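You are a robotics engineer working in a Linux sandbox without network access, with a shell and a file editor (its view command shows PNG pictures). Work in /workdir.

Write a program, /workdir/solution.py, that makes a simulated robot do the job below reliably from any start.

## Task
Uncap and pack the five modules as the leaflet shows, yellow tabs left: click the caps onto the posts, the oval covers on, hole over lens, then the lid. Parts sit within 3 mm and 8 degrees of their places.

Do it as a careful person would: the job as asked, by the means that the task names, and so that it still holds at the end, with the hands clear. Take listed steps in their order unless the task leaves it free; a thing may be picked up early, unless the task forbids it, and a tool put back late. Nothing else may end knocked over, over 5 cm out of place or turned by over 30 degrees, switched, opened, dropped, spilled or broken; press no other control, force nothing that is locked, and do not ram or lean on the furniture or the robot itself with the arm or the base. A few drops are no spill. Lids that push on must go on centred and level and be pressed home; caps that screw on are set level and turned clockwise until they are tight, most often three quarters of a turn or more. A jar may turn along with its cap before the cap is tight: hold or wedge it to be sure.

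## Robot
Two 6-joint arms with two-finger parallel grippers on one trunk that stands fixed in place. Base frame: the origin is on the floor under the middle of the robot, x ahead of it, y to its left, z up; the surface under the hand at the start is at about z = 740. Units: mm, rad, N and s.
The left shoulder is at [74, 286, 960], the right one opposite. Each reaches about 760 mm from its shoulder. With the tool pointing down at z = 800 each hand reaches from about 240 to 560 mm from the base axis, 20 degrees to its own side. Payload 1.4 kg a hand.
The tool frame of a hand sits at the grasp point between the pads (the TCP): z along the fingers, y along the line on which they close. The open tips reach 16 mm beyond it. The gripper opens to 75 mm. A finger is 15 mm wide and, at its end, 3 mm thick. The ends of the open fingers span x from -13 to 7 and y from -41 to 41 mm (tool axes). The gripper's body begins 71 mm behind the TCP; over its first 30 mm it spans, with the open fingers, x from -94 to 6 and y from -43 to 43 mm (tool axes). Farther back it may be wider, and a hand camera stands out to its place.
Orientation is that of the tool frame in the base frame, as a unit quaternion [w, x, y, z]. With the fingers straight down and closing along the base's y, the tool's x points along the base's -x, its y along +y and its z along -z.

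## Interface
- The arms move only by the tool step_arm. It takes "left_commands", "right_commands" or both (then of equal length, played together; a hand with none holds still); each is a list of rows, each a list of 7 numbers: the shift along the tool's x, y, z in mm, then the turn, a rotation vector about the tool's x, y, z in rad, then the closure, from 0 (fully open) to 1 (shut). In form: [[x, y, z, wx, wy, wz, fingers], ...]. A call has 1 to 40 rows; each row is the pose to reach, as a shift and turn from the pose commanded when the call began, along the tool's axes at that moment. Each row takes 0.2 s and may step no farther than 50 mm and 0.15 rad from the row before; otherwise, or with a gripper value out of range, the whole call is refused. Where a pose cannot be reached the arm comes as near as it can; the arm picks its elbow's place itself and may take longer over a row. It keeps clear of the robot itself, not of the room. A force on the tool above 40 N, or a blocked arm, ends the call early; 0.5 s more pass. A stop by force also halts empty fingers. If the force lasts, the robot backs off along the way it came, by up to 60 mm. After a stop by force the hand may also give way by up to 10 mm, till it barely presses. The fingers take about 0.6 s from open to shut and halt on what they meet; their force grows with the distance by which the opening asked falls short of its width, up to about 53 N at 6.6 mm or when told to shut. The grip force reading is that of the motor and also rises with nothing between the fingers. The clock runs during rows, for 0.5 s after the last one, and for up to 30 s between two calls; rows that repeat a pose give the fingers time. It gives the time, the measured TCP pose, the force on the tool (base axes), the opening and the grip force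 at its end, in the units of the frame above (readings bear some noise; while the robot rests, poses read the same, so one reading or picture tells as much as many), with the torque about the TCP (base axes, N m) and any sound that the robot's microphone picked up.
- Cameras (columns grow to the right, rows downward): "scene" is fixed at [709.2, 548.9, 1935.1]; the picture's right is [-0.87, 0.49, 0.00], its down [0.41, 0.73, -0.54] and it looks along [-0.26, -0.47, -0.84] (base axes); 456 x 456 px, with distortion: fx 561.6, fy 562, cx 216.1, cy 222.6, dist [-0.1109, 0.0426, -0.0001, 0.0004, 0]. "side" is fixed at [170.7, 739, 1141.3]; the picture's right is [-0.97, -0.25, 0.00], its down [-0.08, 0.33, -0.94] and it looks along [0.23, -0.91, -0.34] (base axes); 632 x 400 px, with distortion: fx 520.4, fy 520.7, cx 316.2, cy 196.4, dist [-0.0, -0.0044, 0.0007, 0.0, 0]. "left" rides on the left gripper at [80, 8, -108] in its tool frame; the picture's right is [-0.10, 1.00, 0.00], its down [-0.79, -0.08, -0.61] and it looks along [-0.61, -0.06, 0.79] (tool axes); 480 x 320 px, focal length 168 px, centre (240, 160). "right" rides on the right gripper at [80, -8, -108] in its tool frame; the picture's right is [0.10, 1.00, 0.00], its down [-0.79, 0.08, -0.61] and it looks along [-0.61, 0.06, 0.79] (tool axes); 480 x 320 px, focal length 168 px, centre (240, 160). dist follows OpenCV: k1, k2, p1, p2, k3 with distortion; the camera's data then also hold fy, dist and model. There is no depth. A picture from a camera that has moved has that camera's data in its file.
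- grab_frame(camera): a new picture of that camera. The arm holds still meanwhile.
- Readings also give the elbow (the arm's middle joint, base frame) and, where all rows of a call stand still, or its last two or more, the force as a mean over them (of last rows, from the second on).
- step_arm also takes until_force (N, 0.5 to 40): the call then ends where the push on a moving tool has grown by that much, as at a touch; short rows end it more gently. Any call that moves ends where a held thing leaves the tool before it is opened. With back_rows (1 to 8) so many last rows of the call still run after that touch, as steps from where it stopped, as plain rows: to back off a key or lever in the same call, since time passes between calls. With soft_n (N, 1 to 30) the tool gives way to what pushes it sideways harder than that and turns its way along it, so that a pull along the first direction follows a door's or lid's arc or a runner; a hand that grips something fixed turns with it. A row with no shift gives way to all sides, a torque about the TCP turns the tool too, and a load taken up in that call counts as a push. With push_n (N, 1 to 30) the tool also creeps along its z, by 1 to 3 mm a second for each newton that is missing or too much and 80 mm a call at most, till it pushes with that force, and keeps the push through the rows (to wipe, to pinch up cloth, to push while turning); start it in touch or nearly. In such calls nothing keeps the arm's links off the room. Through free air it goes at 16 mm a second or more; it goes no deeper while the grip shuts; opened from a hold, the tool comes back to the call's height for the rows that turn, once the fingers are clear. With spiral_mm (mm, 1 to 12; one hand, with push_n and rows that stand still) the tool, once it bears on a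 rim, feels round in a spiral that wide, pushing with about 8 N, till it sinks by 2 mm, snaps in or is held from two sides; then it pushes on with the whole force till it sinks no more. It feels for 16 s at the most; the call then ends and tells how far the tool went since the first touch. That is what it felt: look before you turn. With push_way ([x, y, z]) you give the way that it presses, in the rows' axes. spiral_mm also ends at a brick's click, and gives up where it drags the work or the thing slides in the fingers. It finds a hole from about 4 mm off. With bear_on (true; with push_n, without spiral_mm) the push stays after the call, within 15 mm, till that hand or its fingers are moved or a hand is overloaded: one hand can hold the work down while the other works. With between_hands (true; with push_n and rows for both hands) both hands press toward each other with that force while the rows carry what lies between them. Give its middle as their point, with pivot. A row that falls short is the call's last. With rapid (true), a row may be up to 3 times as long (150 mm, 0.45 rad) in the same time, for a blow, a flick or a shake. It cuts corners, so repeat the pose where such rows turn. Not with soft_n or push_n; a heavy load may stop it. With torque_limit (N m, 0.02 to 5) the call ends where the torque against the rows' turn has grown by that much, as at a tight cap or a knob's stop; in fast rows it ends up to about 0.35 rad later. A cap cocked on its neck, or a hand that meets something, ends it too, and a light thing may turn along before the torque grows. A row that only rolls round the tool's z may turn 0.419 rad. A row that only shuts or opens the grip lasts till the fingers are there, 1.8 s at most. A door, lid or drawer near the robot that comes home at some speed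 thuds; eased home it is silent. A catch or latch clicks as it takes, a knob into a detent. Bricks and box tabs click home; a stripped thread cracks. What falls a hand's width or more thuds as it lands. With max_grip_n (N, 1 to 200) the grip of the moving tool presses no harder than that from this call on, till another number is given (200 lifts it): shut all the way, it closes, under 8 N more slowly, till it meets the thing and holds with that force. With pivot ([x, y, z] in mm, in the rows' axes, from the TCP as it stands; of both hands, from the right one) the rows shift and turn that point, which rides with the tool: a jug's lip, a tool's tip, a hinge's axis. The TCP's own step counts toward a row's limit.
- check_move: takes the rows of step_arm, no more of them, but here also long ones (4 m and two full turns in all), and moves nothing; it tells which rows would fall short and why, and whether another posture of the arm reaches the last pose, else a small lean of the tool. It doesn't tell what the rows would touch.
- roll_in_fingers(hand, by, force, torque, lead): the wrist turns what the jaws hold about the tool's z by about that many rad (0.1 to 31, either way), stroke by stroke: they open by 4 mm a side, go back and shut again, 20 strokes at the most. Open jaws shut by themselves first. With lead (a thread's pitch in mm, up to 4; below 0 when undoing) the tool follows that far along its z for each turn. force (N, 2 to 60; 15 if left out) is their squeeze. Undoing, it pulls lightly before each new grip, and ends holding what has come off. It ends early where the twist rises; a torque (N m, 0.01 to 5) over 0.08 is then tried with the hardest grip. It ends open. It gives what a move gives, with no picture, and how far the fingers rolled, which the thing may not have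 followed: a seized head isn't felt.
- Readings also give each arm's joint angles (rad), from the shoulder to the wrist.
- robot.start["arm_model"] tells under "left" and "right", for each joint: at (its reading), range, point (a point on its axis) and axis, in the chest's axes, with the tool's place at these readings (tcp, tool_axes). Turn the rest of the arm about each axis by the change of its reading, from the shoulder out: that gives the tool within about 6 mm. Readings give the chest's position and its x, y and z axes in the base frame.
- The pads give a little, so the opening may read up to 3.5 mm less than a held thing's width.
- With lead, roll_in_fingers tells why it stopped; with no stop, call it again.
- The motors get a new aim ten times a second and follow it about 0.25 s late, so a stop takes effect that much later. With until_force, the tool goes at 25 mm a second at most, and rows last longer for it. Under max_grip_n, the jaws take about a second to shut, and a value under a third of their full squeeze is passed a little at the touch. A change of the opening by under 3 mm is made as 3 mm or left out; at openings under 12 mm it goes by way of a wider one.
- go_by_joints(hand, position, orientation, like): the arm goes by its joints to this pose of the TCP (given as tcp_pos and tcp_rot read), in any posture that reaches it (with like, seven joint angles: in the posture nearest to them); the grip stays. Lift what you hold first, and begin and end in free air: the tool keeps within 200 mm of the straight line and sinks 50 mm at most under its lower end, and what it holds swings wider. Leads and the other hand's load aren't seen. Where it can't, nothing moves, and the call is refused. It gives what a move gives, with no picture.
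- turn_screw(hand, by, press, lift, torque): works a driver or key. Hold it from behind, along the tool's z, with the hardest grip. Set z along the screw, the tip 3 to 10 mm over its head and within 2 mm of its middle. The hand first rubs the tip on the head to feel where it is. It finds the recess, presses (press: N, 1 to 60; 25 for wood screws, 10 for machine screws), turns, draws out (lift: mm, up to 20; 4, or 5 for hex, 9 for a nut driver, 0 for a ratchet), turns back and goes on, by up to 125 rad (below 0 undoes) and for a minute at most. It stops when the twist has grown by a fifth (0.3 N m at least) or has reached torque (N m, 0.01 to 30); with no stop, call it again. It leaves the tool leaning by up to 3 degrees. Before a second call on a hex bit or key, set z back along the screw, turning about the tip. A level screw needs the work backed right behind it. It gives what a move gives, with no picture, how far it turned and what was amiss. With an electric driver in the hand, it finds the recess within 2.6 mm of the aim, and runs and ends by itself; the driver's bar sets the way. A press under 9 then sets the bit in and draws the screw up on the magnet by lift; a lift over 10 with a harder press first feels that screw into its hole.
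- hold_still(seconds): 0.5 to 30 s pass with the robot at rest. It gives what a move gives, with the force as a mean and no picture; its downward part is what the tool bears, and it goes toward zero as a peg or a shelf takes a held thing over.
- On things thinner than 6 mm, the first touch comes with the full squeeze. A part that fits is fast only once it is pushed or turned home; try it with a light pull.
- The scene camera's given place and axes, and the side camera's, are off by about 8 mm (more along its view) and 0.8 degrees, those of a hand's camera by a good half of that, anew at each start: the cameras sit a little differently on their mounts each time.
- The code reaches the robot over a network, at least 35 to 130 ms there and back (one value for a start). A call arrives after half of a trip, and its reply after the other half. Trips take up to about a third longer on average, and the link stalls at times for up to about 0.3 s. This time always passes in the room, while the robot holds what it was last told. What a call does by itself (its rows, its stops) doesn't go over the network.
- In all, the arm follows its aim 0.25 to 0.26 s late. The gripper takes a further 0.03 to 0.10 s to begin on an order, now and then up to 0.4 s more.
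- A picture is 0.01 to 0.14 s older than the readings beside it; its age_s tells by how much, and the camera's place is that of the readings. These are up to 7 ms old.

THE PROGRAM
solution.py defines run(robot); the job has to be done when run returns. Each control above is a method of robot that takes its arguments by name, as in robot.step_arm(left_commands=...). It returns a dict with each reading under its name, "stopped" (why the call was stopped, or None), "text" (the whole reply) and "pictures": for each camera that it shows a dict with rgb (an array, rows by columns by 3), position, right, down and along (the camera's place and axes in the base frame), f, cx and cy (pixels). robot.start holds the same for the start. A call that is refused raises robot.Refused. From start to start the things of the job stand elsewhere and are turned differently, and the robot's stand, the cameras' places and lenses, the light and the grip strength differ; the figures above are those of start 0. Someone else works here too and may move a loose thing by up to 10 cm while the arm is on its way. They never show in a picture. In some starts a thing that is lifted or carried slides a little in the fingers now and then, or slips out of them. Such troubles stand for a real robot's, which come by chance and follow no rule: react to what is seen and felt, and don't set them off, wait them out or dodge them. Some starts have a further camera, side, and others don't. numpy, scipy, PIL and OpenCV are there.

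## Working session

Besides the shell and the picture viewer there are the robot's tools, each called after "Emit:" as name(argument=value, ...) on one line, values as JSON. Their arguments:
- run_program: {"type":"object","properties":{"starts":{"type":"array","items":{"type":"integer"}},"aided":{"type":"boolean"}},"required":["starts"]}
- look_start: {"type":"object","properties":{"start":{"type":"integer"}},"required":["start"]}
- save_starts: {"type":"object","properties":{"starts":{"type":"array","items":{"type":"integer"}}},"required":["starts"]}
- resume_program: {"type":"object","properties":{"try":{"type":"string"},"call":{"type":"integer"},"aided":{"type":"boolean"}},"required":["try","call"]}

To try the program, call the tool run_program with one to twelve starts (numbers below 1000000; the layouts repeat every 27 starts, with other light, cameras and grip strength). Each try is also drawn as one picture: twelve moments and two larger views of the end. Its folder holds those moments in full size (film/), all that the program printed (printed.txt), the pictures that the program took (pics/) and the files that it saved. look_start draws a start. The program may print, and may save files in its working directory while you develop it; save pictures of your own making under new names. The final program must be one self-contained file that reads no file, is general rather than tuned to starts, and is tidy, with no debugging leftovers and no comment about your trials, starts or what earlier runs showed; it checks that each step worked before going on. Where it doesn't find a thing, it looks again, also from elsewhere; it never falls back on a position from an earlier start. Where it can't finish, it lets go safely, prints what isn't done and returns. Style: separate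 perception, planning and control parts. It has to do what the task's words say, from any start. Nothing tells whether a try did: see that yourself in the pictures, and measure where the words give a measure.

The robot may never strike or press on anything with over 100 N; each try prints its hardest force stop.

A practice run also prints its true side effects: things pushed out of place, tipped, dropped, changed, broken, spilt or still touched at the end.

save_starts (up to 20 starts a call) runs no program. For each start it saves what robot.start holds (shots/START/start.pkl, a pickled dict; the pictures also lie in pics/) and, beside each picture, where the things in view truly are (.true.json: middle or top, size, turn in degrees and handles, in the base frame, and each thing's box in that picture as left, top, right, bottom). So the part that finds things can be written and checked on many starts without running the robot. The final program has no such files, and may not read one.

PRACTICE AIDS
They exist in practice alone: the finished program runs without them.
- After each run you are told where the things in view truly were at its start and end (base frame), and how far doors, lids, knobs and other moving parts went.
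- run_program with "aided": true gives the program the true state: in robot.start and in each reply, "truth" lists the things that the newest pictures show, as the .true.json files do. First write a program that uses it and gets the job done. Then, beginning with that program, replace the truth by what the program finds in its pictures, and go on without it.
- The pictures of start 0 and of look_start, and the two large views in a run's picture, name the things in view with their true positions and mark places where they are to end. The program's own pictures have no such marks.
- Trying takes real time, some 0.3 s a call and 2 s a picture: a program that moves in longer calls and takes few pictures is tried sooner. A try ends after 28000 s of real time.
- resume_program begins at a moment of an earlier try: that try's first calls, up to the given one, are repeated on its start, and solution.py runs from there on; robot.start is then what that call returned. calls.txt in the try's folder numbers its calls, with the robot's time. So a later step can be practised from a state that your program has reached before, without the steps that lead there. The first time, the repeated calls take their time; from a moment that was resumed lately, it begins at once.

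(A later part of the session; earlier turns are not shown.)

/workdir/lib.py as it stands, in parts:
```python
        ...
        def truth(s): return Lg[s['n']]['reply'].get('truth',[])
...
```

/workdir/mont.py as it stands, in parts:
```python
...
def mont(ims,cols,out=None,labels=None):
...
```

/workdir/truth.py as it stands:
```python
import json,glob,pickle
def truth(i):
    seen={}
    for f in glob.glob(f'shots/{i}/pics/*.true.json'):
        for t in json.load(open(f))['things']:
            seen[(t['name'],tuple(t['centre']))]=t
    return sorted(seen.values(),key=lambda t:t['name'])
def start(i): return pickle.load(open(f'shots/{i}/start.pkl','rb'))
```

```bash
cd /workdir; cat src/d_scene.py; cat t5.py; cat lib.py | head -80
```

```text
# ======================================================================================
# Perception: what is where
# ======================================================================================

LOOSE = np.array([5.0, 5.0, 2.0, 0.008, 0.008, 0.2])       # the doubt about a thing that lies somewhere
SEATED = np.array([1.5, 1.5, 1.5, 0.02, 0.02, 0.1])        # and about one that was just put in its place
SMALL_KINDS = (CAPPED, MODULE, CAP, COVER, OVERTURNED_COVER)
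BENCH = ((150.0, -600.0), (780.0, 580.0))


class Thing:
    """A part of the job, with its pose and the covariance of that pose."""

    def __init__(self, kind, frame, kinds=None, score=1.0):
        self.kind, self.pose, self.seat = kind, frame, None
        self.kinds, self.score = kinds or (kind,), score    # what it may yet turn out to be, and how well it showed
        self.front = 0.0                                    # the evidence that it faces as the pose has it
        self.home = False                                   # whether it has clicked into its seat
        self.failures = 0
        self.doubt(LOOSE)

    def doubt(self, spread):
        self.covariance = np.diag(np.square(spread)) if np.ndim(spread) == 1 else spread
        self.seen_from = None

    @property
    def place(self):
        return self.pose[:3, 3]

    @property
    def level(self):
        return flat_pose(*self.place, yaw_of(self.pose))

    @property
    def hull(self):
        return apply(self.pose, self.kind.shape.corners)

    @property
    def block(self):
        block = Block(self.pose, *self.kind.size[:2], self.kind.height, self.kind.size[2])
        if self.kind is BLISTER:
            return Hollowed(block, [Block(self.pose @ frame, POCKET_HALF, POCKET_HALF, 40, 8.2) for frame in POCKETS])
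        return block

    def lies_in(self, blister):
        return blister is not self and (np.abs(apply(inverse(blister.pose), self.place)[:2]) < blister.kind.size[:2]).all()

    def refine(self, shot, reach=0.0, turns=(0.0,), shape=None, enough=0.6):
        """Take in one more shot; false if the thing does not show where it should."""
        shape = shape or (self.kind.shape if self.seat is None else self.kind.seated)
        start = self.pose
        if reach:
            start = search_near([shot], shape, start, reach, turns, limit=0.1 if self.kind is LID else 0.4)[1]
        expected = self.pose @ flat_pose(0, 0, 0, yaw_of(inverse(self.pose) @ start))
        spin = np.kron(np.eye(2), expected[:3, :3].T @ self.pose[:3, :3])
        drift = 0.3 + 0.008 * np.linalg.norm(shot.eye - self.seen_from) if self.seen_from is not None else 0.0
        covariance = spin @ self.covariance @ spin.T + np.diag(np.square([drift, drift, drift, 1e-3, 1e-3, 4e-3]))
        fit = fit_shape(shot, shape, start, covariance, expected, (3, 2, 1.5), 2.5 if self.kind is LID else 5.0)
        if fit.share < enough or fit.matched < 8:
            return False
        if not self.kind.period:
            fit.pose = fit.pose @ flat_pose(0, 0, 0, -yaw_of(inverse(expected) @ fit.pose))
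        self.pose, self.seen_from = fit.pose, shot.eye
        self.covariance = np.linalg.inv(np.linalg.inv(covariance) + fit.information)
        return True

    def find_front(self, shot):
        """Turn the pose of a module or a cover round if the thing proves to face the other way."""
        if self.kind in FRONT_EVIDENCE:
            self.front += FRONT_EVIDENCE[self.kind](shot, self.pose)
        if self.front < 0:
            self.pose, self.front = self.pose @ HALF_TURN, -self.front
            spin = np.diag([-1, -1, 1, -1, -1, 1])
            self.covariance = spin @ self.covariance @ spin


class Scene:
    """The fixtures and the things on the bench."""

    def __init__(self):
        self.plate, self.leaflet, self.things, self.trays = None, None, [], []

    def count(self, *kinds):
        return sum(thing.kind in kinds for thing in self.things)

    def forget(self, *things):
        self.things = [thing for thing in self.things if thing not in things]

    def loose(self, *kinds):
        return [thing for thing in self.things if thing.kind in kinds and thing.seat is None]

    def seated(self, kind, seat=0):
        return next((thing for thing in self.things if thing.kind is kind and thing.seat == seat), None)

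    def seat_pose(self, kind, seat):
        if kind is BLISTER:
            return self.plate @ NEST
        if kind is CAP:
            return raised(self.plate @ POSTS[seat], CAP_ON_POST)
        if kind is COVER:
            return raised(pose(self.seated(MODULE, seat).place, self.seat_pose(MODULE, seat)[:3, :3]), COVER_ON_MODULE)
        blister = self.seated(BLISTER).level
        return raised(blister, LID_ON_BLISTER) if kind is LID else blister @ POCKETS[seat]

    # ---- obstacles

    def floors(self):
        """The level surfaces above the table on which a thing may stand."""
        return ([Block(frame, *half, TRAY_FLOOR) for frame, half in self.trays]
                + [Block(self.plate @ pose([-41.25, 0, 0]), 68, 119, PLATE_TOP)])

    def floor_at(self, place):
        point = np.r_[place[:2], TABLE_Z + 1]
        for blister in self.things:
            if blister.kind is BLISTER and Thing(CAP, pose(point)).lies_in(blister):
                return blister.place[2] + POCKET_FLOOR
        return TABLE_Z + max([2 * block.half[2] for block in self.floors() if block.distance(point) < 0], default=0)

    def blocks(self, without=()):
        """What stands above the floors."""
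        if self.plate is None:
            return []
        blocks = [thing.block for thing in self.things if thing not in without]
        blocks += [Block(self.plate @ frame, 12.6, 12.6, POST_HEIGHT, 12.6) for frame in POSTS]
        for side in (-1, 1):
            blocks.append(Block(self.plate @ pose([-75, side * 80.5, PLATE_TOP]), 22.5, 9.5, 5))
            blocks.append(Block(self.plate @ pose([-41.25, side * 131, 0]), 13, 13, 7))
            for frame, (half_x, half_y) in self.trays:
                wall = TRAY_RIM / 2
                blocks.append(Block(frame @ pose([side * (half_x - wall), 0, 0]), wall, half_y, TRAY_HEIGHT))
                blocks.append(Block(frame @ pose([0, side * (half_y - wall), 0]), half_x, wall, TRAY_HEIGHT))
        leaflet, half = (self.leaflet, LEAFLET_HALF) if self.leaflet is not None else (self.plate @ pose([70, 0, 0]), 330)
        blocks.append(Block(leaflet @ LEAFLET_FACE @ pose([0, 0, -12]), LEAFLET_SLANT / 2 + 6, half + 6, 18))
        blocks.append(Block(leaflet @ pose([90, 0, 0]), 88, half + 3, 4))
        return blocks

    # ---- what a camera should see

    def landmark(self):
        """The plate with what is fixed on it, as one shape, and the bodies that may hide it."""
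        parts = [PLATE_RIM] + [Placed(POST, frame) for k, frame in enumerate(POSTS) if not self.seated(CAP, k)]
        parts += [Placed(Shape(Solid([CAP_BODY[0] + CAP_ON_POST * UP, CAP_BODY[1] + CAP_ON_POST * UP,
                                      stack(circle(12.62, 1.6), [(0, 0)])[0]], 30, BLUE),
                               Placed(CAP_DISC, pose(CAP_ON_POST * UP))), frame)
                  for k, frame in enumerate(POSTS) if self.seated(CAP, k)]
        blister = self.seated(BLISTER)
        if blister:
            rims = [rim for k, rim in enumerate(POCKET_RIMS) if not self.seated(MODULE, k)]
            parts.append(Placed(Shape(FLANGE, *rims), inverse(self.plate) @ blister.pose))
        else:
            parts.append(BRACKETS)
        hulls = [self.cover_of(thing) for thing in self.things
                 if thing.seat is None or thing.kind not in (CAP, BLISTER)]
        return Shape(*parts), hulls

    def cover_of(self, thing):
        half_x, half_y, _ = thing.kind.size
        if thing.kind.long:
            return apply(thing.pose, box_corners((-half_x, -half_y, 0), (half_x, half_y, thing.kind.height)))
        return thing.hull

    def clutter(self, thing):
        """The small bodies that could hide this thing or be mistaken for its outline."""
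        hulls = [other.hull for other in self.things if not other.kind.long and other is not thing]
        hulls += [apply(self.plate @ frame, POST.corners) for frame in POSTS]
        return [hull for hull in hulls if thing.kind.long or np.hypot(*(hull.mean(0) - thing.place)[:2]) > 10]

    def fixtures(self):
        hulls = [apply(self.plate, PLATE_RIM.corners)] + [apply(self.plate @ frame, POST.corners) for frame in POSTS]
        return hulls + ([apply(self.leaflet, LEAFLET.corners)] if self.leaflet is not None else [])

    # ---- finding things

    def find_leaflet(self, shots):
        steps = grid(np.arange(50, 260, 6.0), span(180, 12), [0], [0], [0], span(24 * DEG, 2 * DEG))
        frames = self.plate @ step_pose(steps)
        scores = sum(contrast(shot, LEAFLET, frames, blur=3.0, limit=0.2) for shot in shots) / len(shots)
        if scores.max() > 0.03:
            self.leaflet = search_near(shots, LEAFLET, frames[scores.argmax()], 12, span(2 * DEG, DEG), 2.0, limit=0.2)[1]

    def find_trays(self, shots):
        self.trays, ground = [], Map(*BENCH, TABLE_Z + TRAY_HEIGHT)
        for half in TRAY_SIZES:
            known = [apply(frame, box_corners((-x, -y, 0), (x, y, TRAY_HEIGHT))) for frame, (x, y) in self.trays]
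            score, frame = ground.match([shot.masked(self.fixtures() + known, 4) for shot in shots], half, RED, 0.05)
            if score > 0.25:
                rim = Rim(rounded_box(*half, 0, 8.0), 0, TRAY_HEIGHT, RED, BRIGHT)
                self.trays.append((search_near(shots, rim, frame, 5, span(1.5 * DEG, 0.5 * DEG))[1], half))

    def confirm(self, shots):
        """Forget the loose things that do not show where they were."""
        for thing in self.loose(BLISTER, LID, *SMALL_KINDS):
            thing.doubt(LOOSE)
            views = [shot.masked(self.clutter(thing), 1) for shot in self.nearest(shots, thing.pose)]
            if not any(thing.refine(shot, 5, enough=0.7) for shot in views):
                self.forget(thing)

    @staticmethod
    def nearest(shots, frame):
        """The three closest shots with a free view of this place."""
        return sorted((shot for shot in shots if shot.share_seen(CAPPED.shape, frame) > 0.9),
                      key=lambda shot: np.linalg.norm(shot.eye - frame[:3, 3]))[:3]

    def find_long(self, shots, kind):
        """Look for the blister or the lid."""
        hulls = self.fixtures() + [self.cover_of(thing) for thing in self.things]
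        hulls += [apply(frame, box_corners((-x, -y, 0), (x, y, TRAY_HEIGHT))) for frame, (x, y) in self.trays]
        shots = [shot.masked(hulls, 1) for shot in shots]
        ground = Map((90, BENCH[0][1]), (640, 250), TABLE_Z + kind.height)
        score, frame = ground.match(shots, kind.size[:2], GREY, 0.15 if kind is BLISTER else 0.008)
        dbg('   long', kind.name, '%.2f' % score)  # DEV
        if score > 0.15:
            self.things.append(Thing(kind, frame))

    def find_small(self, shots, wanted):
        """Look for modules, caps and covers; wanted tells how many of each kind are missing."""
        kinds, ground = tuple(kind for kind in wanted if wanted[kind] > 0), Map(*BENCH, TABLE_Z + 14)
        hulls = [apply(self.leaflet, LEAFLET.corners)] if self.leaflet is not None else []
        shots = [shot.masked(hulls) for shot in shots]
        taken = [thing.place for thing in self.things if not thing.kind.long] + [(self.plate @ post)[:3, 3] for post in POSTS]
        tried, found = [], []
        for spot in (spot for shot in shots[::-1] if kinds for spot in ground.dark_spots(shot)):
            if all(np.hypot(*(spot - other)[:2]) > gap for others, gap in ((taken, 17), (tried, 5)) for other in others):
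                tried.append(spot)
                frame = flat_pose(*spot[:2], self.floor_at(spot))
                thing = self.identify(self.nearest(shots, frame), frame, kinds)
                if thing and all(np.hypot(*(thing.place - other)[:2]) > 15 for other in taken):
                    found.append(thing)
                    taken.append(thing.place)
        for kind in kinds:
            alike = [thing for thing in found if kind is (COVER if thing.kind is OVERTURNED_COVER else thing.kind)]
            dbg('   found', kind.name, np.array([t.score for t in alike]), 'of', len(tried))  # DEV
            self.things += sorted(alike, key=lambda thing: -thing.score)[:wanted[kind]]

    def identify(self, shots, frame, kinds, reach=9.0):
        """The small thing of one of these kinds that shows best near the frame, or None."""
        best = None
        for kind in kinds if shots else ():
            shape = COVER_BODY if kind is COVER else kind.shape
            turns = np.arange(0, np.pi if kind.period else 1e-3, 20 * DEG)
            starts = [search_near([shot], shape, frame, reach, turns, 1.5, blur=0.8)[1] for shot in shots]
            scores, fits = zip(*[match(shot, shape, flat_pose(*start[:2, 3], self.floor_at(start[:3, 3]), yaw_of(start)))
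                                 for shot, start in zip(shots, starts)])
            fit = fits[int(np.argmax(scores))]
            if np.mean(scores) > (best.score if best else 0.12) and fit.share > 0.72:
                rings = [contrast(shot, COVER_RING, np.array([each.pose, each.pose @ HALF_TURN]), blur=0.6, limit=1.0).max()
                         for shot, each in zip(shots, fits)]
                best = Thing(OVERTURNED_COVER if kind is COVER and max(rings) < 0.28 else kind, fit.pose, kinds, np.mean(scores))
                best.find_front(shots[int(np.argmax(scores))])
        return best
from lib import *
import time
def pl(p): return 'none' if p.arm is None else '%s cost %.1f lean %.0f askew %.0f open %.1f low %.1f x %.0f final %s'%(p.arm.side,p.cost,180-tilt_of(p.grasp.grips)/DEG,p.grasp.kind.askew(p.grasp.grips)/DEG,p.grasp.openings,apply(p.grasp.grips,TIP_CORNER)[2],p.grasp.grips[0,3],p.final)
if __name__=='__main__':
    j=ck('034_start24',88); lid=j.scene.loose(LID)[0]; t0=time.time()
    print(pl(j.planner.lift(lid)),time.time()-t0); p=j.planner.shove(lid); print(pl(p),p.goal[:3,3],time.time()-t0)
    for x,yaw in ((200,90),(220,90),(240,90),(220,45),(240,20),(260,0)):
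        lid.pose=flat_pose(x,-200,740,yaw*DEG); print(x,yaw,pl(j.planner.lift(lid)),'|',pl(j.planner.shove(lid)))
    j=ck('034_start2',59); c=j.scene.loose(COVER)[-1]; c.pose=flat_pose(352,-340,741,53*DEG); t0=time.time(); print(pl(j.planner.lift(c)),time.time()-t0)
    j.scene.things=[c]; j.scene.trays=[]; j.scene.leaflet=j.scene.leaflet@pose([0,300,0])
    for r in (640,660,680,696):
        c.pose=flat_pose(60+r,-330,740,53*DEG); print(r,pl(j.planner.lift(c)))
    print([(t['centre'],t['yaw']) for t in truth(8) if t['name'].startswith('oval')])
import glob,pickle
for _f in sorted(glob.glob('/workdir/src/[a-y]_*.py')): exec(compile(open(_f).read(),_f,'exec'))
np.set_printoptions(precision=2,suppress=True,linewidth=170)
from truth import *; from mont import mont
def loadlog(run): return pickle.load(open(sorted(glob.glob(f'/workdir/runs/{run}/log.pkl')+glob.glob(f'/workdir/runs/{run}*/log.pkl'),key=len)[0],'rb'))
def logshot(e):
    (side,pic),=e['reply']['pictures'].items()
    if side not in e['arms']: return Shot(pic)
    a=e['arms'][side]; return Shot(pic,a['tool']@a['mount']).masked([apply(a['tool'],h) for h in gripper_hulls(a['width'])])
def crop(shot,centre,half=40,s=5,shapes=(),gamma=1.0):
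    c=np.round(centre).astype(int); hx,hy=(half,half) if np.isscalar(half) else half
    im=cv2.getRectSubPix(shot.rgb,(2*hx+1,2*hy+1),(float(c[0]),float(c[1])))
    im=cv2.resize(255*(im/255)**gamma,None,fx=s,fy=s,interpolation=cv2.INTER_CUBIC).clip(0,255).astype(np.uint8)[...,::-1].copy()
    for k,(shape,T) in enumerate(shapes):
        P,t,_,_=shape.edges(apply(inverse(T),shot.eye)); uv=shot.edge_pixels(T,P,t)[0]
        for u in uv[shot.sees(uv)]: cv2.circle(im,tuple((((u-c+[hx,hy]+.5)*s-.5)*16).clip(-1e5,1e5).astype(int)),16,[(0,255,0),(255,0,255),(255,255,0)][k%3],-1,cv2.LINE_AA,4)
    return im
def shape_ba(make,p,ps,views,iters=4,reach=(3,2,1.5,1.5),faint=5,verbose=True):
    """views: list of [shot,pose,spread,expected]"""
    p=np.array(p,float); p0=p.copy(); ps=np.array(ps,float)
    for it in range(iters):
        sh0=make(p); shs=[make(p+1e-3*np.eye(len(p))[k]) for k in range(len(p))]
        H=np.diag(1/ps**2); g=(p-p0)/ps**2; allr=[]; shares=[]
        for v in views:
            shot,T,sp,ex=v[:4]; f=fit_shape(shot,sh0,T,sp,ex,reaches=(reach[min(it,len(reach)-1)],1.5),faintest=faint); v[1]=T=f.pose; shares.append(f.share)
            eye=apply(inverse(T),shot.eye); P,t,ch,po=sh0.edges(eye); uv,n,_=shot.edge_pixels(T,P,t); seen=shot.sees(uv)
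            off=np.zeros(len(uv)); h=np.zeros(len(uv))
            for k in np.unique(ch[seen]):
                m=seen&(ch==k); off[m],h[m]=find_edges(shot.channels[k],uv[m],n[m],reach[min(it,len(reach)-1)],po[m])
            w=(h>faint)*np.minimum(1,h/(3*faint))/(1+(off/.8)**2)**2/.4**2
            Js=[]
            for s in shs:
                Q=s.edges(eye)[0]; d=((shot.project(apply(T,Q))-uv)*n).sum(1)/1e-3 if len(Q)==len(P) else np.zeros(len(P)); Js.append(np.where(abs(d)<20,d,0))
            Js=np.array(Js).T
            Jp=np.array([((shot.project(apply(T@step_pose(1e-4*e),P))-uv)*n).sum(1)/1e-4 for e in np.eye(6)]).T
            A=Jp.T@(Jp*w[:,None])+np.diag(1/np.square(sp)); B=Js.T@(Jp*w[:,None]); gp=Jp.T@(w*-off)+pose_step(inverse(ex)@T)/np.square(sp)
            H=H+Js.T@(Js*w[:,None])-B@np.linalg.solve(A,B.T); g=g+Js.T@(w*-off)-B@np.linalg.solve(A,gp); allr.append(off[h>faint])
        p=p-np.linalg.solve(H,g)
        if verbose and it in(0,iters-1): print(it,p,'mad %.2f share %.2f'%(1.48*np.median(abs(np.concatenate(allr))),np.mean(shares)))
    if verbose: print('  sd',np.sqrt(np.diag(np.linalg.inv(H))))
    return p
def show_views(views,shape,n=24,half=30,s=4,cols=6,gamma=.6,out='v/a.png',step=1):
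    mont([crop(v[0],v[0].project(apply(v[1],shape.corners.mean(0))),half,s,[(shape,v[1])],gamma) for v in views[::step][:n]],cols,out)
def last_pics(run,n=6,cols=2,s=1.5,skip=0,box=None,gamma=1.,out='v/a.png'):
    P=[e for e in loadlog(run) if e['name']=='grab_frame']; P=P[len(P)-n-skip:len(P)-skip]; ims=[]
    for e in P:
        (k,p),=e['reply']['pictures'].items(); im=p['rgb'][...,::-1]
        if box and k in('left','right'): im=im[box[1]:box[3],box[0]:box[2]]; f=s
        else: f=s*((box[2]-box[0]) if box else 480)/im.shape[1]
        ims.append(cv2.resize((255*(im/255.)**gamma).astype(np.uint8),None,fx=f,fy=f,interpolation=cv2.INTER_CUBIC))
    mont(ims,cols,out,['%d %s'%(e['n'],e['args']['camera']) for e in P])
def hand_shots(run,skip=16):
    return [(e,logshot(e)) for e in [e for e in loadlog(run) if e['name']=='grab_frame' and e['args']['camera'] in('left','right')][skip:]]
def tpose(t): return flat_pose(*t['centre'][:2],t['foot_top_z'][0],t['yaw']*DEG)
def vis(sh,shape,T):
    P=shape.edges(apply(inverse(T),sh.eye))[0]; W=apply(T,P); return (sh.sees(sh.project(W))&(apply(inverse(sh.camera),W)[:,2]>30)).mean()
import sys as _s, types as _t
_m=_t.ModuleType('sol'); _s.modules['sol']=_m
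def _kind(name): return next(v for v in globals().values() if isinstance(v, Kind) and v.name == name)
for _k,_v in list(globals().items()):
    if isinstance(_v,type) or _k=='_kind': setattr(_m,_k,_v)
def loadfits(run):
    Lg={e['n']:e for e in loadlog(run)}; F=pickle.load(open(sorted(glob.glob(f'/workdir/runs/{run}/fits.pkl')+glob.glob(f'/workdir/runs/{run}*/fits.pkl'),key=len)[0],'rb'))
    class D(dict):
        def shot(s):
            e=Lg[s['n']]; (k,p),=e['reply']['pictures'].items(); sh=Shot(p,s['camera']); sh.hidden=np.unpackbits(s['hidden'])[:sh.hidden.size].reshape(sh.hidden.shape); return sh
        def truth(s): return Lg[s['n']]['reply'].get('truth',[])
    return [D(f) for f in F if f['n'] in Lg and Lg[f['n']]['name']=='grab_frame']
def show_fits(F,half=30,s=5,cols=6,gamma=.6,start=False):
    ims=[]
    for f in F:
        sh=f.shot(); ims.append(crop(sh,sh.project(apply(f['pose'],f['shape'].corners.mean(0))),half,s,[(f['shape'],f['pose'])]+([(f['shape'],f['start'])] if start else []),gamma))
    mont(ims,cols,'v/a.png',['%d %.2f %d'%(f['n'],f['share'],f['matched']) for f in F])
def ck(run,n):
    return pickle.load(open(glob.glob(f'/workdir/runs/{run}*/ck{n}.pkl')[0],'rb'))[0]
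def dbg(*a): print(*a)
def show(*a): pass
def checkpoint(*a,**k): pass
```

```bash
cd /workdir; cat src/b_shapes.py; sed -n 1,190p src/a_geometry.py | grep -n "^def \|^class \|    def " 
```

```text
# ======================================================================================
# Shapes of the things, each in its own frame with z = 0 at its foot
# ======================================================================================

GREY, BLUE, VALUE, RED, GOLD = range(5)       # the picture channel in which an outline shows best
DARK, BRIGHT, EITHER = 1, -1, 0       # how the inside of an outline compares with the outside


def rounded_box(half_x, half_y, radius, spacing, centre=(0.0, 0.0)):
    """Points and outward normals, anticlockwise round a box with round corners."""
    points, normals = [], []
    for k in range(4):
        turn = rotation([0, 0, k * np.pi / 2])[:2, :2]
        a, b = ((half_x, half_y), (half_y, half_x))[k % 2]
        count = int(round(2 * (b - radius) / spacing))
        for y in (b - radius) * ((2 * np.arange(count) + 1) / max(count, 1) - 1):
            points.append(turn @ [a, y])
            normals.append(turn[:, 0])
        count = int(round(radius * np.pi / 2 / spacing))
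        for angle in (np.arange(count) + 0.5) / max(count, 1) * np.pi / 2:
            normal = np.array([np.cos(angle), np.sin(angle)])
            points.append(turn @ ([a - radius, b - radius] + radius * normal))
            normals.append(turn @ normal)
    return np.array(points) + centre, np.array(normals)


def circle(radius, spacing, centre=(0.0, 0.0)):
    return rounded_box(radius, radius, radius, spacing, centre)


def polygon(corners, spacing):
    points, normals = [], []
    for a, b in zip(np.array(corners), np.roll(corners, -1, axis=0)):
        length = np.linalg.norm(b - a)
        count = max(1, int(round(length / spacing)))
        points += [a + (b - a) * (k + 0.5) / count for k in range(count)]
        normals += [np.array([b[1] - a[1], a[0] - b[0]]) / length] * count
    return np.array(points), np.array(normals)


def stack(line, rings):
    """The points of a closed line at several heights; rings are pairs of inset and height."""
    xy, normals = line
    return np.array([np.column_stack([xy - inset * normals, np.full(len(xy), height)]) for inset, height in rings])


def box_corners(low, high):
    return np.array(list(itertools.product(*zip(low, high))), float)


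class Part:
    """Anything that shows edges: edges(eye) gives their points, tangents, channels and polarities."""

    channel, polarity = VALUE, DARK

    def edges(self, eye):
        points, tangents = self.outline(eye)
        return points, tangents, np.full(len(points), self.channel), np.full(len(points), self.polarity)


class Rim(Part):
    """The outline of a low prism, seen from above; with far_side, only that of its top."""

    def __init__(self, line, low, high, channel, polarity, far_side=False):
        (self.xy, self.normal), self.low, self.high = line, low, high
        self.channel, self.polarity, self.far_side = channel, polarity, far_side
        self.corners = stack(line, [(0, low), (0, high)]).reshape(-1, 3)

    def outline(self, eye):
        far = ((self.xy - eye[:2]) * self.normal).sum(1) > 0
        points = np.column_stack([self.xy, np.where(far, self.high, self.low)])
        keep = far | (not self.far_side)
        return points[keep], np.cross(UP, np.column_stack([self.normal, 0 * far]))[keep]


class Mark(Rim):
    """A flat outline, which shows only on the side that it faces."""

    def __init__(self, line, height, channel, polarity, facing=1):
        super().__init__(line, height, height, channel, polarity)
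        self.facing = facing

    def outline(self, eye):
        points, tangents = super().outline(eye)
        keep = self.facing * (eye[2] - self.high) > 0.25 * np.linalg.norm(points - eye, axis=1)
        return points[keep], self.facing * tangents[keep]


class Solid(Part):
    """A convex body; its outline is the hull of its corners as seen from the eye."""

    def __init__(self, corners, count=44, channel=VALUE, polarity=DARK):
        self.corners, self.count = np.reshape(corners, (-1, 3)), count
        self.channel, self.polarity = channel, polarity

    def flatten(self, eye, points):
        ahead = self.corners.mean(0) - eye
        right = np.cross(ahead, [0.31, 0.53, 0.79])
        axes = np.array([right, np.cross(right, ahead), ahead])
        local = (points - eye) @ (axes / np.linalg.norm(axes, axis=1, keepdims=True)).T
        return (np.linalg.norm(ahead) * local[:, :2] / np.maximum(local[:, 2:], 5.0)).astype(np.float32)

    def outline(self, eye):
        flat = self.flatten(eye, self.corners)
        order = cv2.convexHull(flat, returnPoints=False)[:, 0]
        order = np.r_[order, order[0]]
        way = np.r_[0, np.cumsum(np.linalg.norm(np.diff(flat[order], axis=0), axis=1))]
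        places = np.interp((np.arange(self.count) + 0.5) / self.count * way[-1], way, np.arange(len(way)))
        a, b = self.corners[order[places.astype(int)]], self.corners[order[places.astype(int) + 1]]
        return a + (b - a) * (places % 1)[:, None], (b - a) / np.linalg.norm(b - a, axis=1, keepdims=True)

    def overlaps(self, eye, points, margin=0.8):
        hull = cv2.convexHull(self.flatten(eye, self.corners))
        return np.array([cv2.pointPolygonTest(hull, (float(x), float(y)), True) > -margin
                         for x, y in self.flatten(eye, points)], bool)


class Sunk(Solid):
    """A body in a pocket. The pocket is dark, so the outline shows only against the flange."""

    def __init__(self, corners, flange):
        super().__init__(corners, 70)
        self.flange = flange

    def outline(self, eye):
        points, tangents = super().outline(eye)
        behind = eye + (points - eye) * (eye[2] - self.flange) / (eye[2] - points[:, 2:])
        keep = (Block(np.eye(4), POCKET_HALF, POCKET_HALF, 40, 8.2).distance(behind + UP) > 1.5) & (points[:, 2] > self.flange)
        return points[keep], tangents[keep]


class Shape:
    """Parts that belong together; of several solids, only the common outline counts."""

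    def __init__(self, *parts):
        self.parts = parts
        self.corners = np.vstack([part.corners for part in parts])

    def edges(self, eye):
        solids = [part for part in self.parts if isinstance(part, Solid)]
        found = []
        for part in self.parts:
            edges = part.edges(eye)
            for other in solids if part in solids else ():
                if other is not part:
                    free = ~other.overlaps(eye, edges[0])
                    edges = [values[free] for values in edges]
            found.append(edges)
        return [np.concatenate(values) for values in zip(*found)]


class Placed:
    """A shape at a pose within another frame."""

    def __init__(self, shape, frame):
        self.shape, self.frame = shape, frame
        self.corners = apply(frame, shape.corners)

    def edges(self, eye):
        points, tangents, channel, polarity = self.shape.edges(apply(inverse(self.frame), eye))
        return apply(self.frame, points), tangents @ self.frame[:3, :3].T, channel, polarity


class Fingers(Part):
    """The outline of both fingers in the tool frame, as the hand's own camera sees it."""

    OUTER = np.column_stack([np.full(11, 6.0),
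                             [1.99, 3.64, 5.01, 6.43, 7.54, 9.93, 12.47, 14.97, 17.06, 19.15, 20.83],
                             [16.6, 10.1, 2.1, -5.9, -11.9, -17.9, -23.9, -29.9, -34.9, -39.9, -43.9]])
    INNER = np.array([(2.12, -0.39, 16.1), (-9.08, -0.12, 10.1), (-17.67, 0.23, 2.1), (-24.58, 0.59, -5.9),
                      (-32.8, 1.04, -15.9), (-40.98, 1.49, -25.9)])
    TIP = np.array([5.0, 1.2, 16.2])

    def __init__(self, width):
        self.width = width

    def outline(self, eye):
        points, tangents = [], []
        for side in (-1, 1):
            for line, sense in ((self.OUTER, -side), (self.INNER, side)):
                line = (line + [0, self.width / 2, 0]) * [1, side, 1]
                for a, b in zip(line[:-1], line[1:]):
                    points += [a + (b - a) * (k + 0.5) / 4 for k in range(4)]
                    tangents += [sense * (b - a) / np.linalg.norm(b - a)] * 4
            points.append((self.TIP + [0, self.width / 2, 0]) * [1, side, 1])
            tangents.append([0.0, -1.0, 0.0])
        return np.array(points), np.array(tangents)


def gripper_hulls(width):
    """Convex pieces of the gripper, in the tool frame, for a given opening."""
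    tip = [(6.6, 0, 16), (6.6, 2, 16), (-7, 0, 16), (-7, 2, 16)]
    middle = [(6.6, 0, -13), (6.6, 7.2, -13), (-28, 0, -13), (-28, 4, -13)]
    root = [(6.6, 0, -70), (6.6, 23, -70), (6.6, 22, -48), (-94, 0, -66), (-94, 12, -70), (-52, 0, -45)]
    hulls = [(np.array(piece, float) + [0, width / 2, 0]) * [1, side, 1]
             for side in (-1, 1) for piece in (tip + middle, middle + root)]
    half = max(45.0, width / 2 + 23)
    return hulls + [box_corners((-94, -half, -100), (6.6, half, -63))]


class Block:
    """An upright box with round corners, as an obstacle."""

    def __init__(self, frame, half_x, half_y, height, radius=0.0):
        self.centre = frame @ pose([0, 0, height / 2])
        self.half, self.radius = np.array([half_x, half_y, height / 2]), radius

    def distance(self, points):
        beyond = np.abs((points - self.centre[:3, 3]) @ self.centre[:3, :3]) - self.half
        flat = beyond[..., :2] + self.radius
        sideways = np.linalg.norm(np.maximum(flat, 0), axis=-1) + np.minimum(flat.max(-1), 0) - self.radius
        upward = beyond[..., 2]
        return np.hypot(np.maximum(sideways, 0), np.maximum(upward, 0)) + np.minimum(np.maximum(sideways, upward), 0)


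class Hollowed(Block):
    """A block with others cut out of it."""

    def __init__(self, block, hollows):
        self.block, self.hollows = block, hollows

    def distance(self, points):
        return np.max([self.block.distance(points)] + [-hollow.distance(points) for hollow in self.hollows], axis=0)


class Kind:
    """A sort of thing: how it looks, how big it is, and where and how hard it is gripped."""

    def __init__(self, name, shape, size, height, period, low, squeeze, waist=None, steepest=46, seated=None):
        self.name, self.shape, self.height = name, shape, height
        self.seated = seated or shape   # how it looks in its seat
        self.size = size                # half length, half width and corner radius of its footprint
        self.waist = waist or size      # the same where the pads take it
        self.period = period            # the turn after which it looks the same, 0 if it is round
        self.low = low                  # the height of the finger tips' lowest corner
        self.squeeze = squeeze
        self.steepest = steepest * DEG  # how far the fingers may lean
        self.long = size[0] > 50
        self.oval = self.waist[0] < self.waist[1]

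    def width(self, grips):
        """Its width between the pads, for poses of the tool in its frame."""
        above, below = (2 * (np.abs(grips[..., :2, 1]) @ [half_x - radius, half_y - radius] + radius)
                        for half_x, half_y, radius in (self.waist, self.size))
        return np.where(grips[..., 2, 2] < 0, above, below)

    def askew(self, grips):
        """The angle by which an oval thing turns between the pads, till its flat sides lie against them."""
        return self.oval * (grips[..., 2, 2] < 0) * wrap(np.arctan2(grips[..., 1, 1], grips[..., 0, 1]), np.pi)

    def squared(self, grips):
        return pose(axes=rotation(-self.askew(grips)[..., None] * UP)) @ grips


TABLE_Z = 740.0
TURN = 2 * np.pi
HALF_TURN = flat_pose(0, 0, 0, np.pi)
COVER_FLIP = pose([0, 0, 10.3], rotation([0, np.pi, 0]))

PLATE_TOP, POST_PITCH, POCKET_PITCH, POCKET_HALF = 10.0, 45.0, 33.6, 14.8
NEST = flat_pose(-75.0, 0, PLATE_TOP, np.pi / 2)
POSTS = [pose([0, POST_PITCH * k, PLATE_TOP]) for k in range(-2, 3)]
POST_HEIGHT, CAP_ON_POST, CAP_ON_MODULE = 17.9, 11.7, 11.0
POCKET_FLOOR, COVER_ON_MODULE, LID_ON_BLISTER = 1.0, 12.0, 6.0
BRACKET_CORNERS = np.array([(-22.5, 71), (-17.62, 71), (-17.62, 85.02), (17.62, 85.02),
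                            (17.62, 71), (22.5, 71), (22.5, 89.9), (-22.5, 89.9)])
BRACKETS = Shape(*[Rim(polygon(side * BRACKET_CORNERS + NEST[:2, 3], 5.0), PLATE_TOP, PLATE_TOP + 5, GREY, DARK)
                   for side in (-1, 1)])
PLATE_RIM = Rim(rounded_box(67.64, 118.62, 0, 12.0, (-41.25, 0)), 0, PLATE_TOP, GREY, BRIGHT, far_side=True)
POST = Solid(stack(circle(12.62, 1.6), [(4.1, 17.85), (1.88, 15.6), (0, 9.1), (0, 0)]), 30, BLUE)
BARE_PLATE = Shape(PLATE_RIM, BRACKETS, *[Placed(POST, frame) for frame in POSTS])

CAP_BODY = stack(circle(12.29, 1.6), [(2.54, 10.6), (0.23, 6.4), (0, 5.0), (0, 0)])
CAP_DISC = Mark(circle(6.79, 2.0), 10.6, GREY, BRIGHT)
MODULE_BASE = stack(circle(12.5, 1.6), [(1.1, 10.5), (0, 7.8), (0, 0)])
MODULE_HEAD = Solid(stack(rounded_box(6.66, 10.3, 6.66, 1.6), [(0, 19.75), (0, 9)]))
CONTACTS = Mark(rounded_box(5.65, 3.08, 0, 1.4), 0, GOLD, BRIGHT, facing=-1)
TAB = np.array([-13.2, 0, 4.0])
COVER_BODY = Solid(stack(rounded_box(8.55, 12.55, 8.55, 1.6), [(1.0, 10.3), (0, 8.8), (0, 0)]))
COVER_RING = Mark(circle(4.41, 1.4, (0, -1.45)), 10.3, GREY, BRIGHT)
FLANGE = Mark(rounded_box(89.3, 21.95, 0, 6.0), 12, GREY, BRIGHT)
POCKETS = [flat_pose(POCKET_PITCH * k, 0, POCKET_FLOOR, np.pi) for k in range(-2, 3)]
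POCKET_RIMS = [Mark(rounded_box(POCKET_HALF, POCKET_HALF, 8.2, 4.0, frame[:2, 3]), 12, GREY, DARK) for frame in POCKETS]

ROUND = (12.4, 12.4, 12.4)
CAP = Kind("cap", Shape(Solid(CAP_BODY), CAP_DISC), ROUND, 10.6, 0, 1.0, 35, steepest=31)
CAPPED = Kind("capped module",
              Shape(Solid([CAP_BODY[0] + CAP_ON_MODULE * UP, CAP_BODY[1] + CAP_ON_MODULE * UP, MODULE_BASE[-1]]),
                    Placed(CAP_DISC, pose(CAP_ON_MODULE * UP))), ROUND, 21.6, 0, 11.5, 35, steepest=31)
MODULE = Kind("module", Shape(Solid(MODULE_BASE), MODULE_HEAD), ROUND, 19.75, TURN, 12.0, 20, waist=(7.0, 10.6, 7.0),
              seated=Sunk(MODULE_HEAD.corners, 11.0))
COVER = Kind("cover", Shape(COVER_BODY, COVER_RING), (8.55, 12.55, 8.55), 10.3, TURN, 2.5, 45, steepest=53,
             seated=Shape(Sunk(COVER_BODY.corners, -1.0), COVER_RING))
OVERTURNED_COVER = Kind("overturned cover", Placed(COVER.shape, COVER_FLIP), COVER.size, 10.3, np.pi, 4.0, 30)
BLISTER = Kind("blister", Shape(FLANGE, *POCKET_RIMS), (89.3, 21.95, 0.0), 12.0, np.pi, 5.5, 15, steepest=36)
LID = Kind("lid", Mark(rounded_box(91.2, 23.6, 0, 4.0), 19.5, GREY, BRIGHT), (92.0, 24.3, 0.0), 19.5, np.pi, 5.0, 20,
           steepest=36)

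TRAY_SIZES, TRAY_RIM, TRAY_FLOOR, TRAY_HEIGHT = [(119.5, 109.5), (119.5, 69.5)], 10.5, 8.0, 13.0
LEAFLET_HALF, LEAFLET_SLANT = 211.5, 303.0
LEAFLET_FACE = pose(axes=rotation([0, -60 * DEG, 0])) @ pose([LEAFLET_SLANT / 2, 0, 0])
LEAFLET = Placed(Mark(rounded_box(LEAFLET_SLANT / 2, LEAFLET_HALF, 0, 18.0), 0, GREY, BRIGHT), LEAFLET_FACE)
23:def skew(v):
30:def rotation(vector):
38:def rotation_vector(matrix):
42:def pose(position=(0.0, 0.0, 0.0), axes=None):
50:def flat_pose(x, y, z, yaw=0.0):
54:def inverse(frame):
59:def apply(frame, points):
64:def step_pose(step):
70:def pose_step(frame):
74:def shifted(frame, shift):
80:def raised(frame, height):
84:def between(a, b, share):
91:def yaw_of(frame):
95:def tilt_of(frame):
99:def wrap(angle, period=2 * np.pi):
103:def nearest_rotation(matrix):
108:def tool_axes(yaw=0.0, lean=0.0):
113:class Chain:
122:    def __init__(self, start, side):
134:    def frames(self, q):
146:    def forward(self, q):
149:    def jacobian(self, q):
154:    def posture(self, goal):
174:    def solve(self, goal):
187:    def margin(self, q):
```

```bash
cd /workdir; ls shots/24/pics shots/7/pics; python -c "
from lib import *
ims=[]
for i in (24,7):
    s=start(i)
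    for k in ('scene','side'):
        if k in s['pictures']:
            im=s['pictures'][k]['rgb'][...,::-1]; ims.append(cv2.resize(im,None,fx=700/im.shape[1],fy=700/im.shape[1],interpolation=cv2.INTER_CUBIC))
mont(ims,2,'v/a.png')
for i in range(27):
    print(i,[(np.round(t['centre']).tolist(),t['yaw']) for t in truth(i) if t['name'].startswith('blister')])
"
```

```text
shots/24/pics:
000_left.json
000_left.png
000_left.true.json
000_right.json
000_right.png
000_right.true.json
000_scene.json
000_scene.png
000_scene.true.json
000_side.json
000_side.png
000_side.true.json

shots/7/pics:
000_left.json
000_left.png
000_left.true.json
000_right.json
000_right.png
000_right.true.json
000_scene.json
000_scene.png
000_scene.true.json
000_side.json
000_side.png
000_side.true.json
0 [([306.0, -141.0, 746.0], -94.0)]
1 [([355.0, -409.0, 746.0], -92.0)]
2 [([353.0, -274.0, 746.0], -90.0)]
3 [([239.0, -15.0, 746.0], 120.0)]
4 [([359.0, -368.0, 746.0], -88.0)]
5 [([356.0, -287.0, 746.0], -90.0)]
6 [([308.0, -359.0, 746.0], -97.0)]
7 [([239.0, -186.0, 746.0], -68.0)]
8 [([430.0, -126.0, 746.0], 87.0)]
9 [([293.0, -50.0, 746.0], -15.0)]
10 [([334.0, -212.0, 746.0], 1.0)]
11 [([338.0, -218.0, 746.0], -91.0)]
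12 [([307.0, -263.0, 746.0], 77.0)]
13 [([403.0, -258.0, 746.0], -91.0)]
14 [([300.0, -312.0, 746.0], -93.0)]
15 [([354.0, -256.0, 746.0], -92.0)]
16 [([353.0, -276.0, 746.0], -91.0)]
17 [([298.0, -242.0, 746.0], 85.0)]
18 [([354.0, -297.0, 746.0], -83.0)]
19 [([344.0, -339.0, 746.0], -94.0)]
20 [([349.0, -251.0, 746.0], -89.0)]
21 [([326.0, -66.0, 746.0], 84.0)]
22 [([319.0, -33.0, 746.0], 85.0)]
23 [([352.0, -263.0, 746.0], 80.0)]
24 [([310.0, -299.0, 746.0], -86.0)]
25 [([358.0, -377.0, 746.0], 93.0)]
26 [([391.0, -351.0, 746.0], 89.0)]
```

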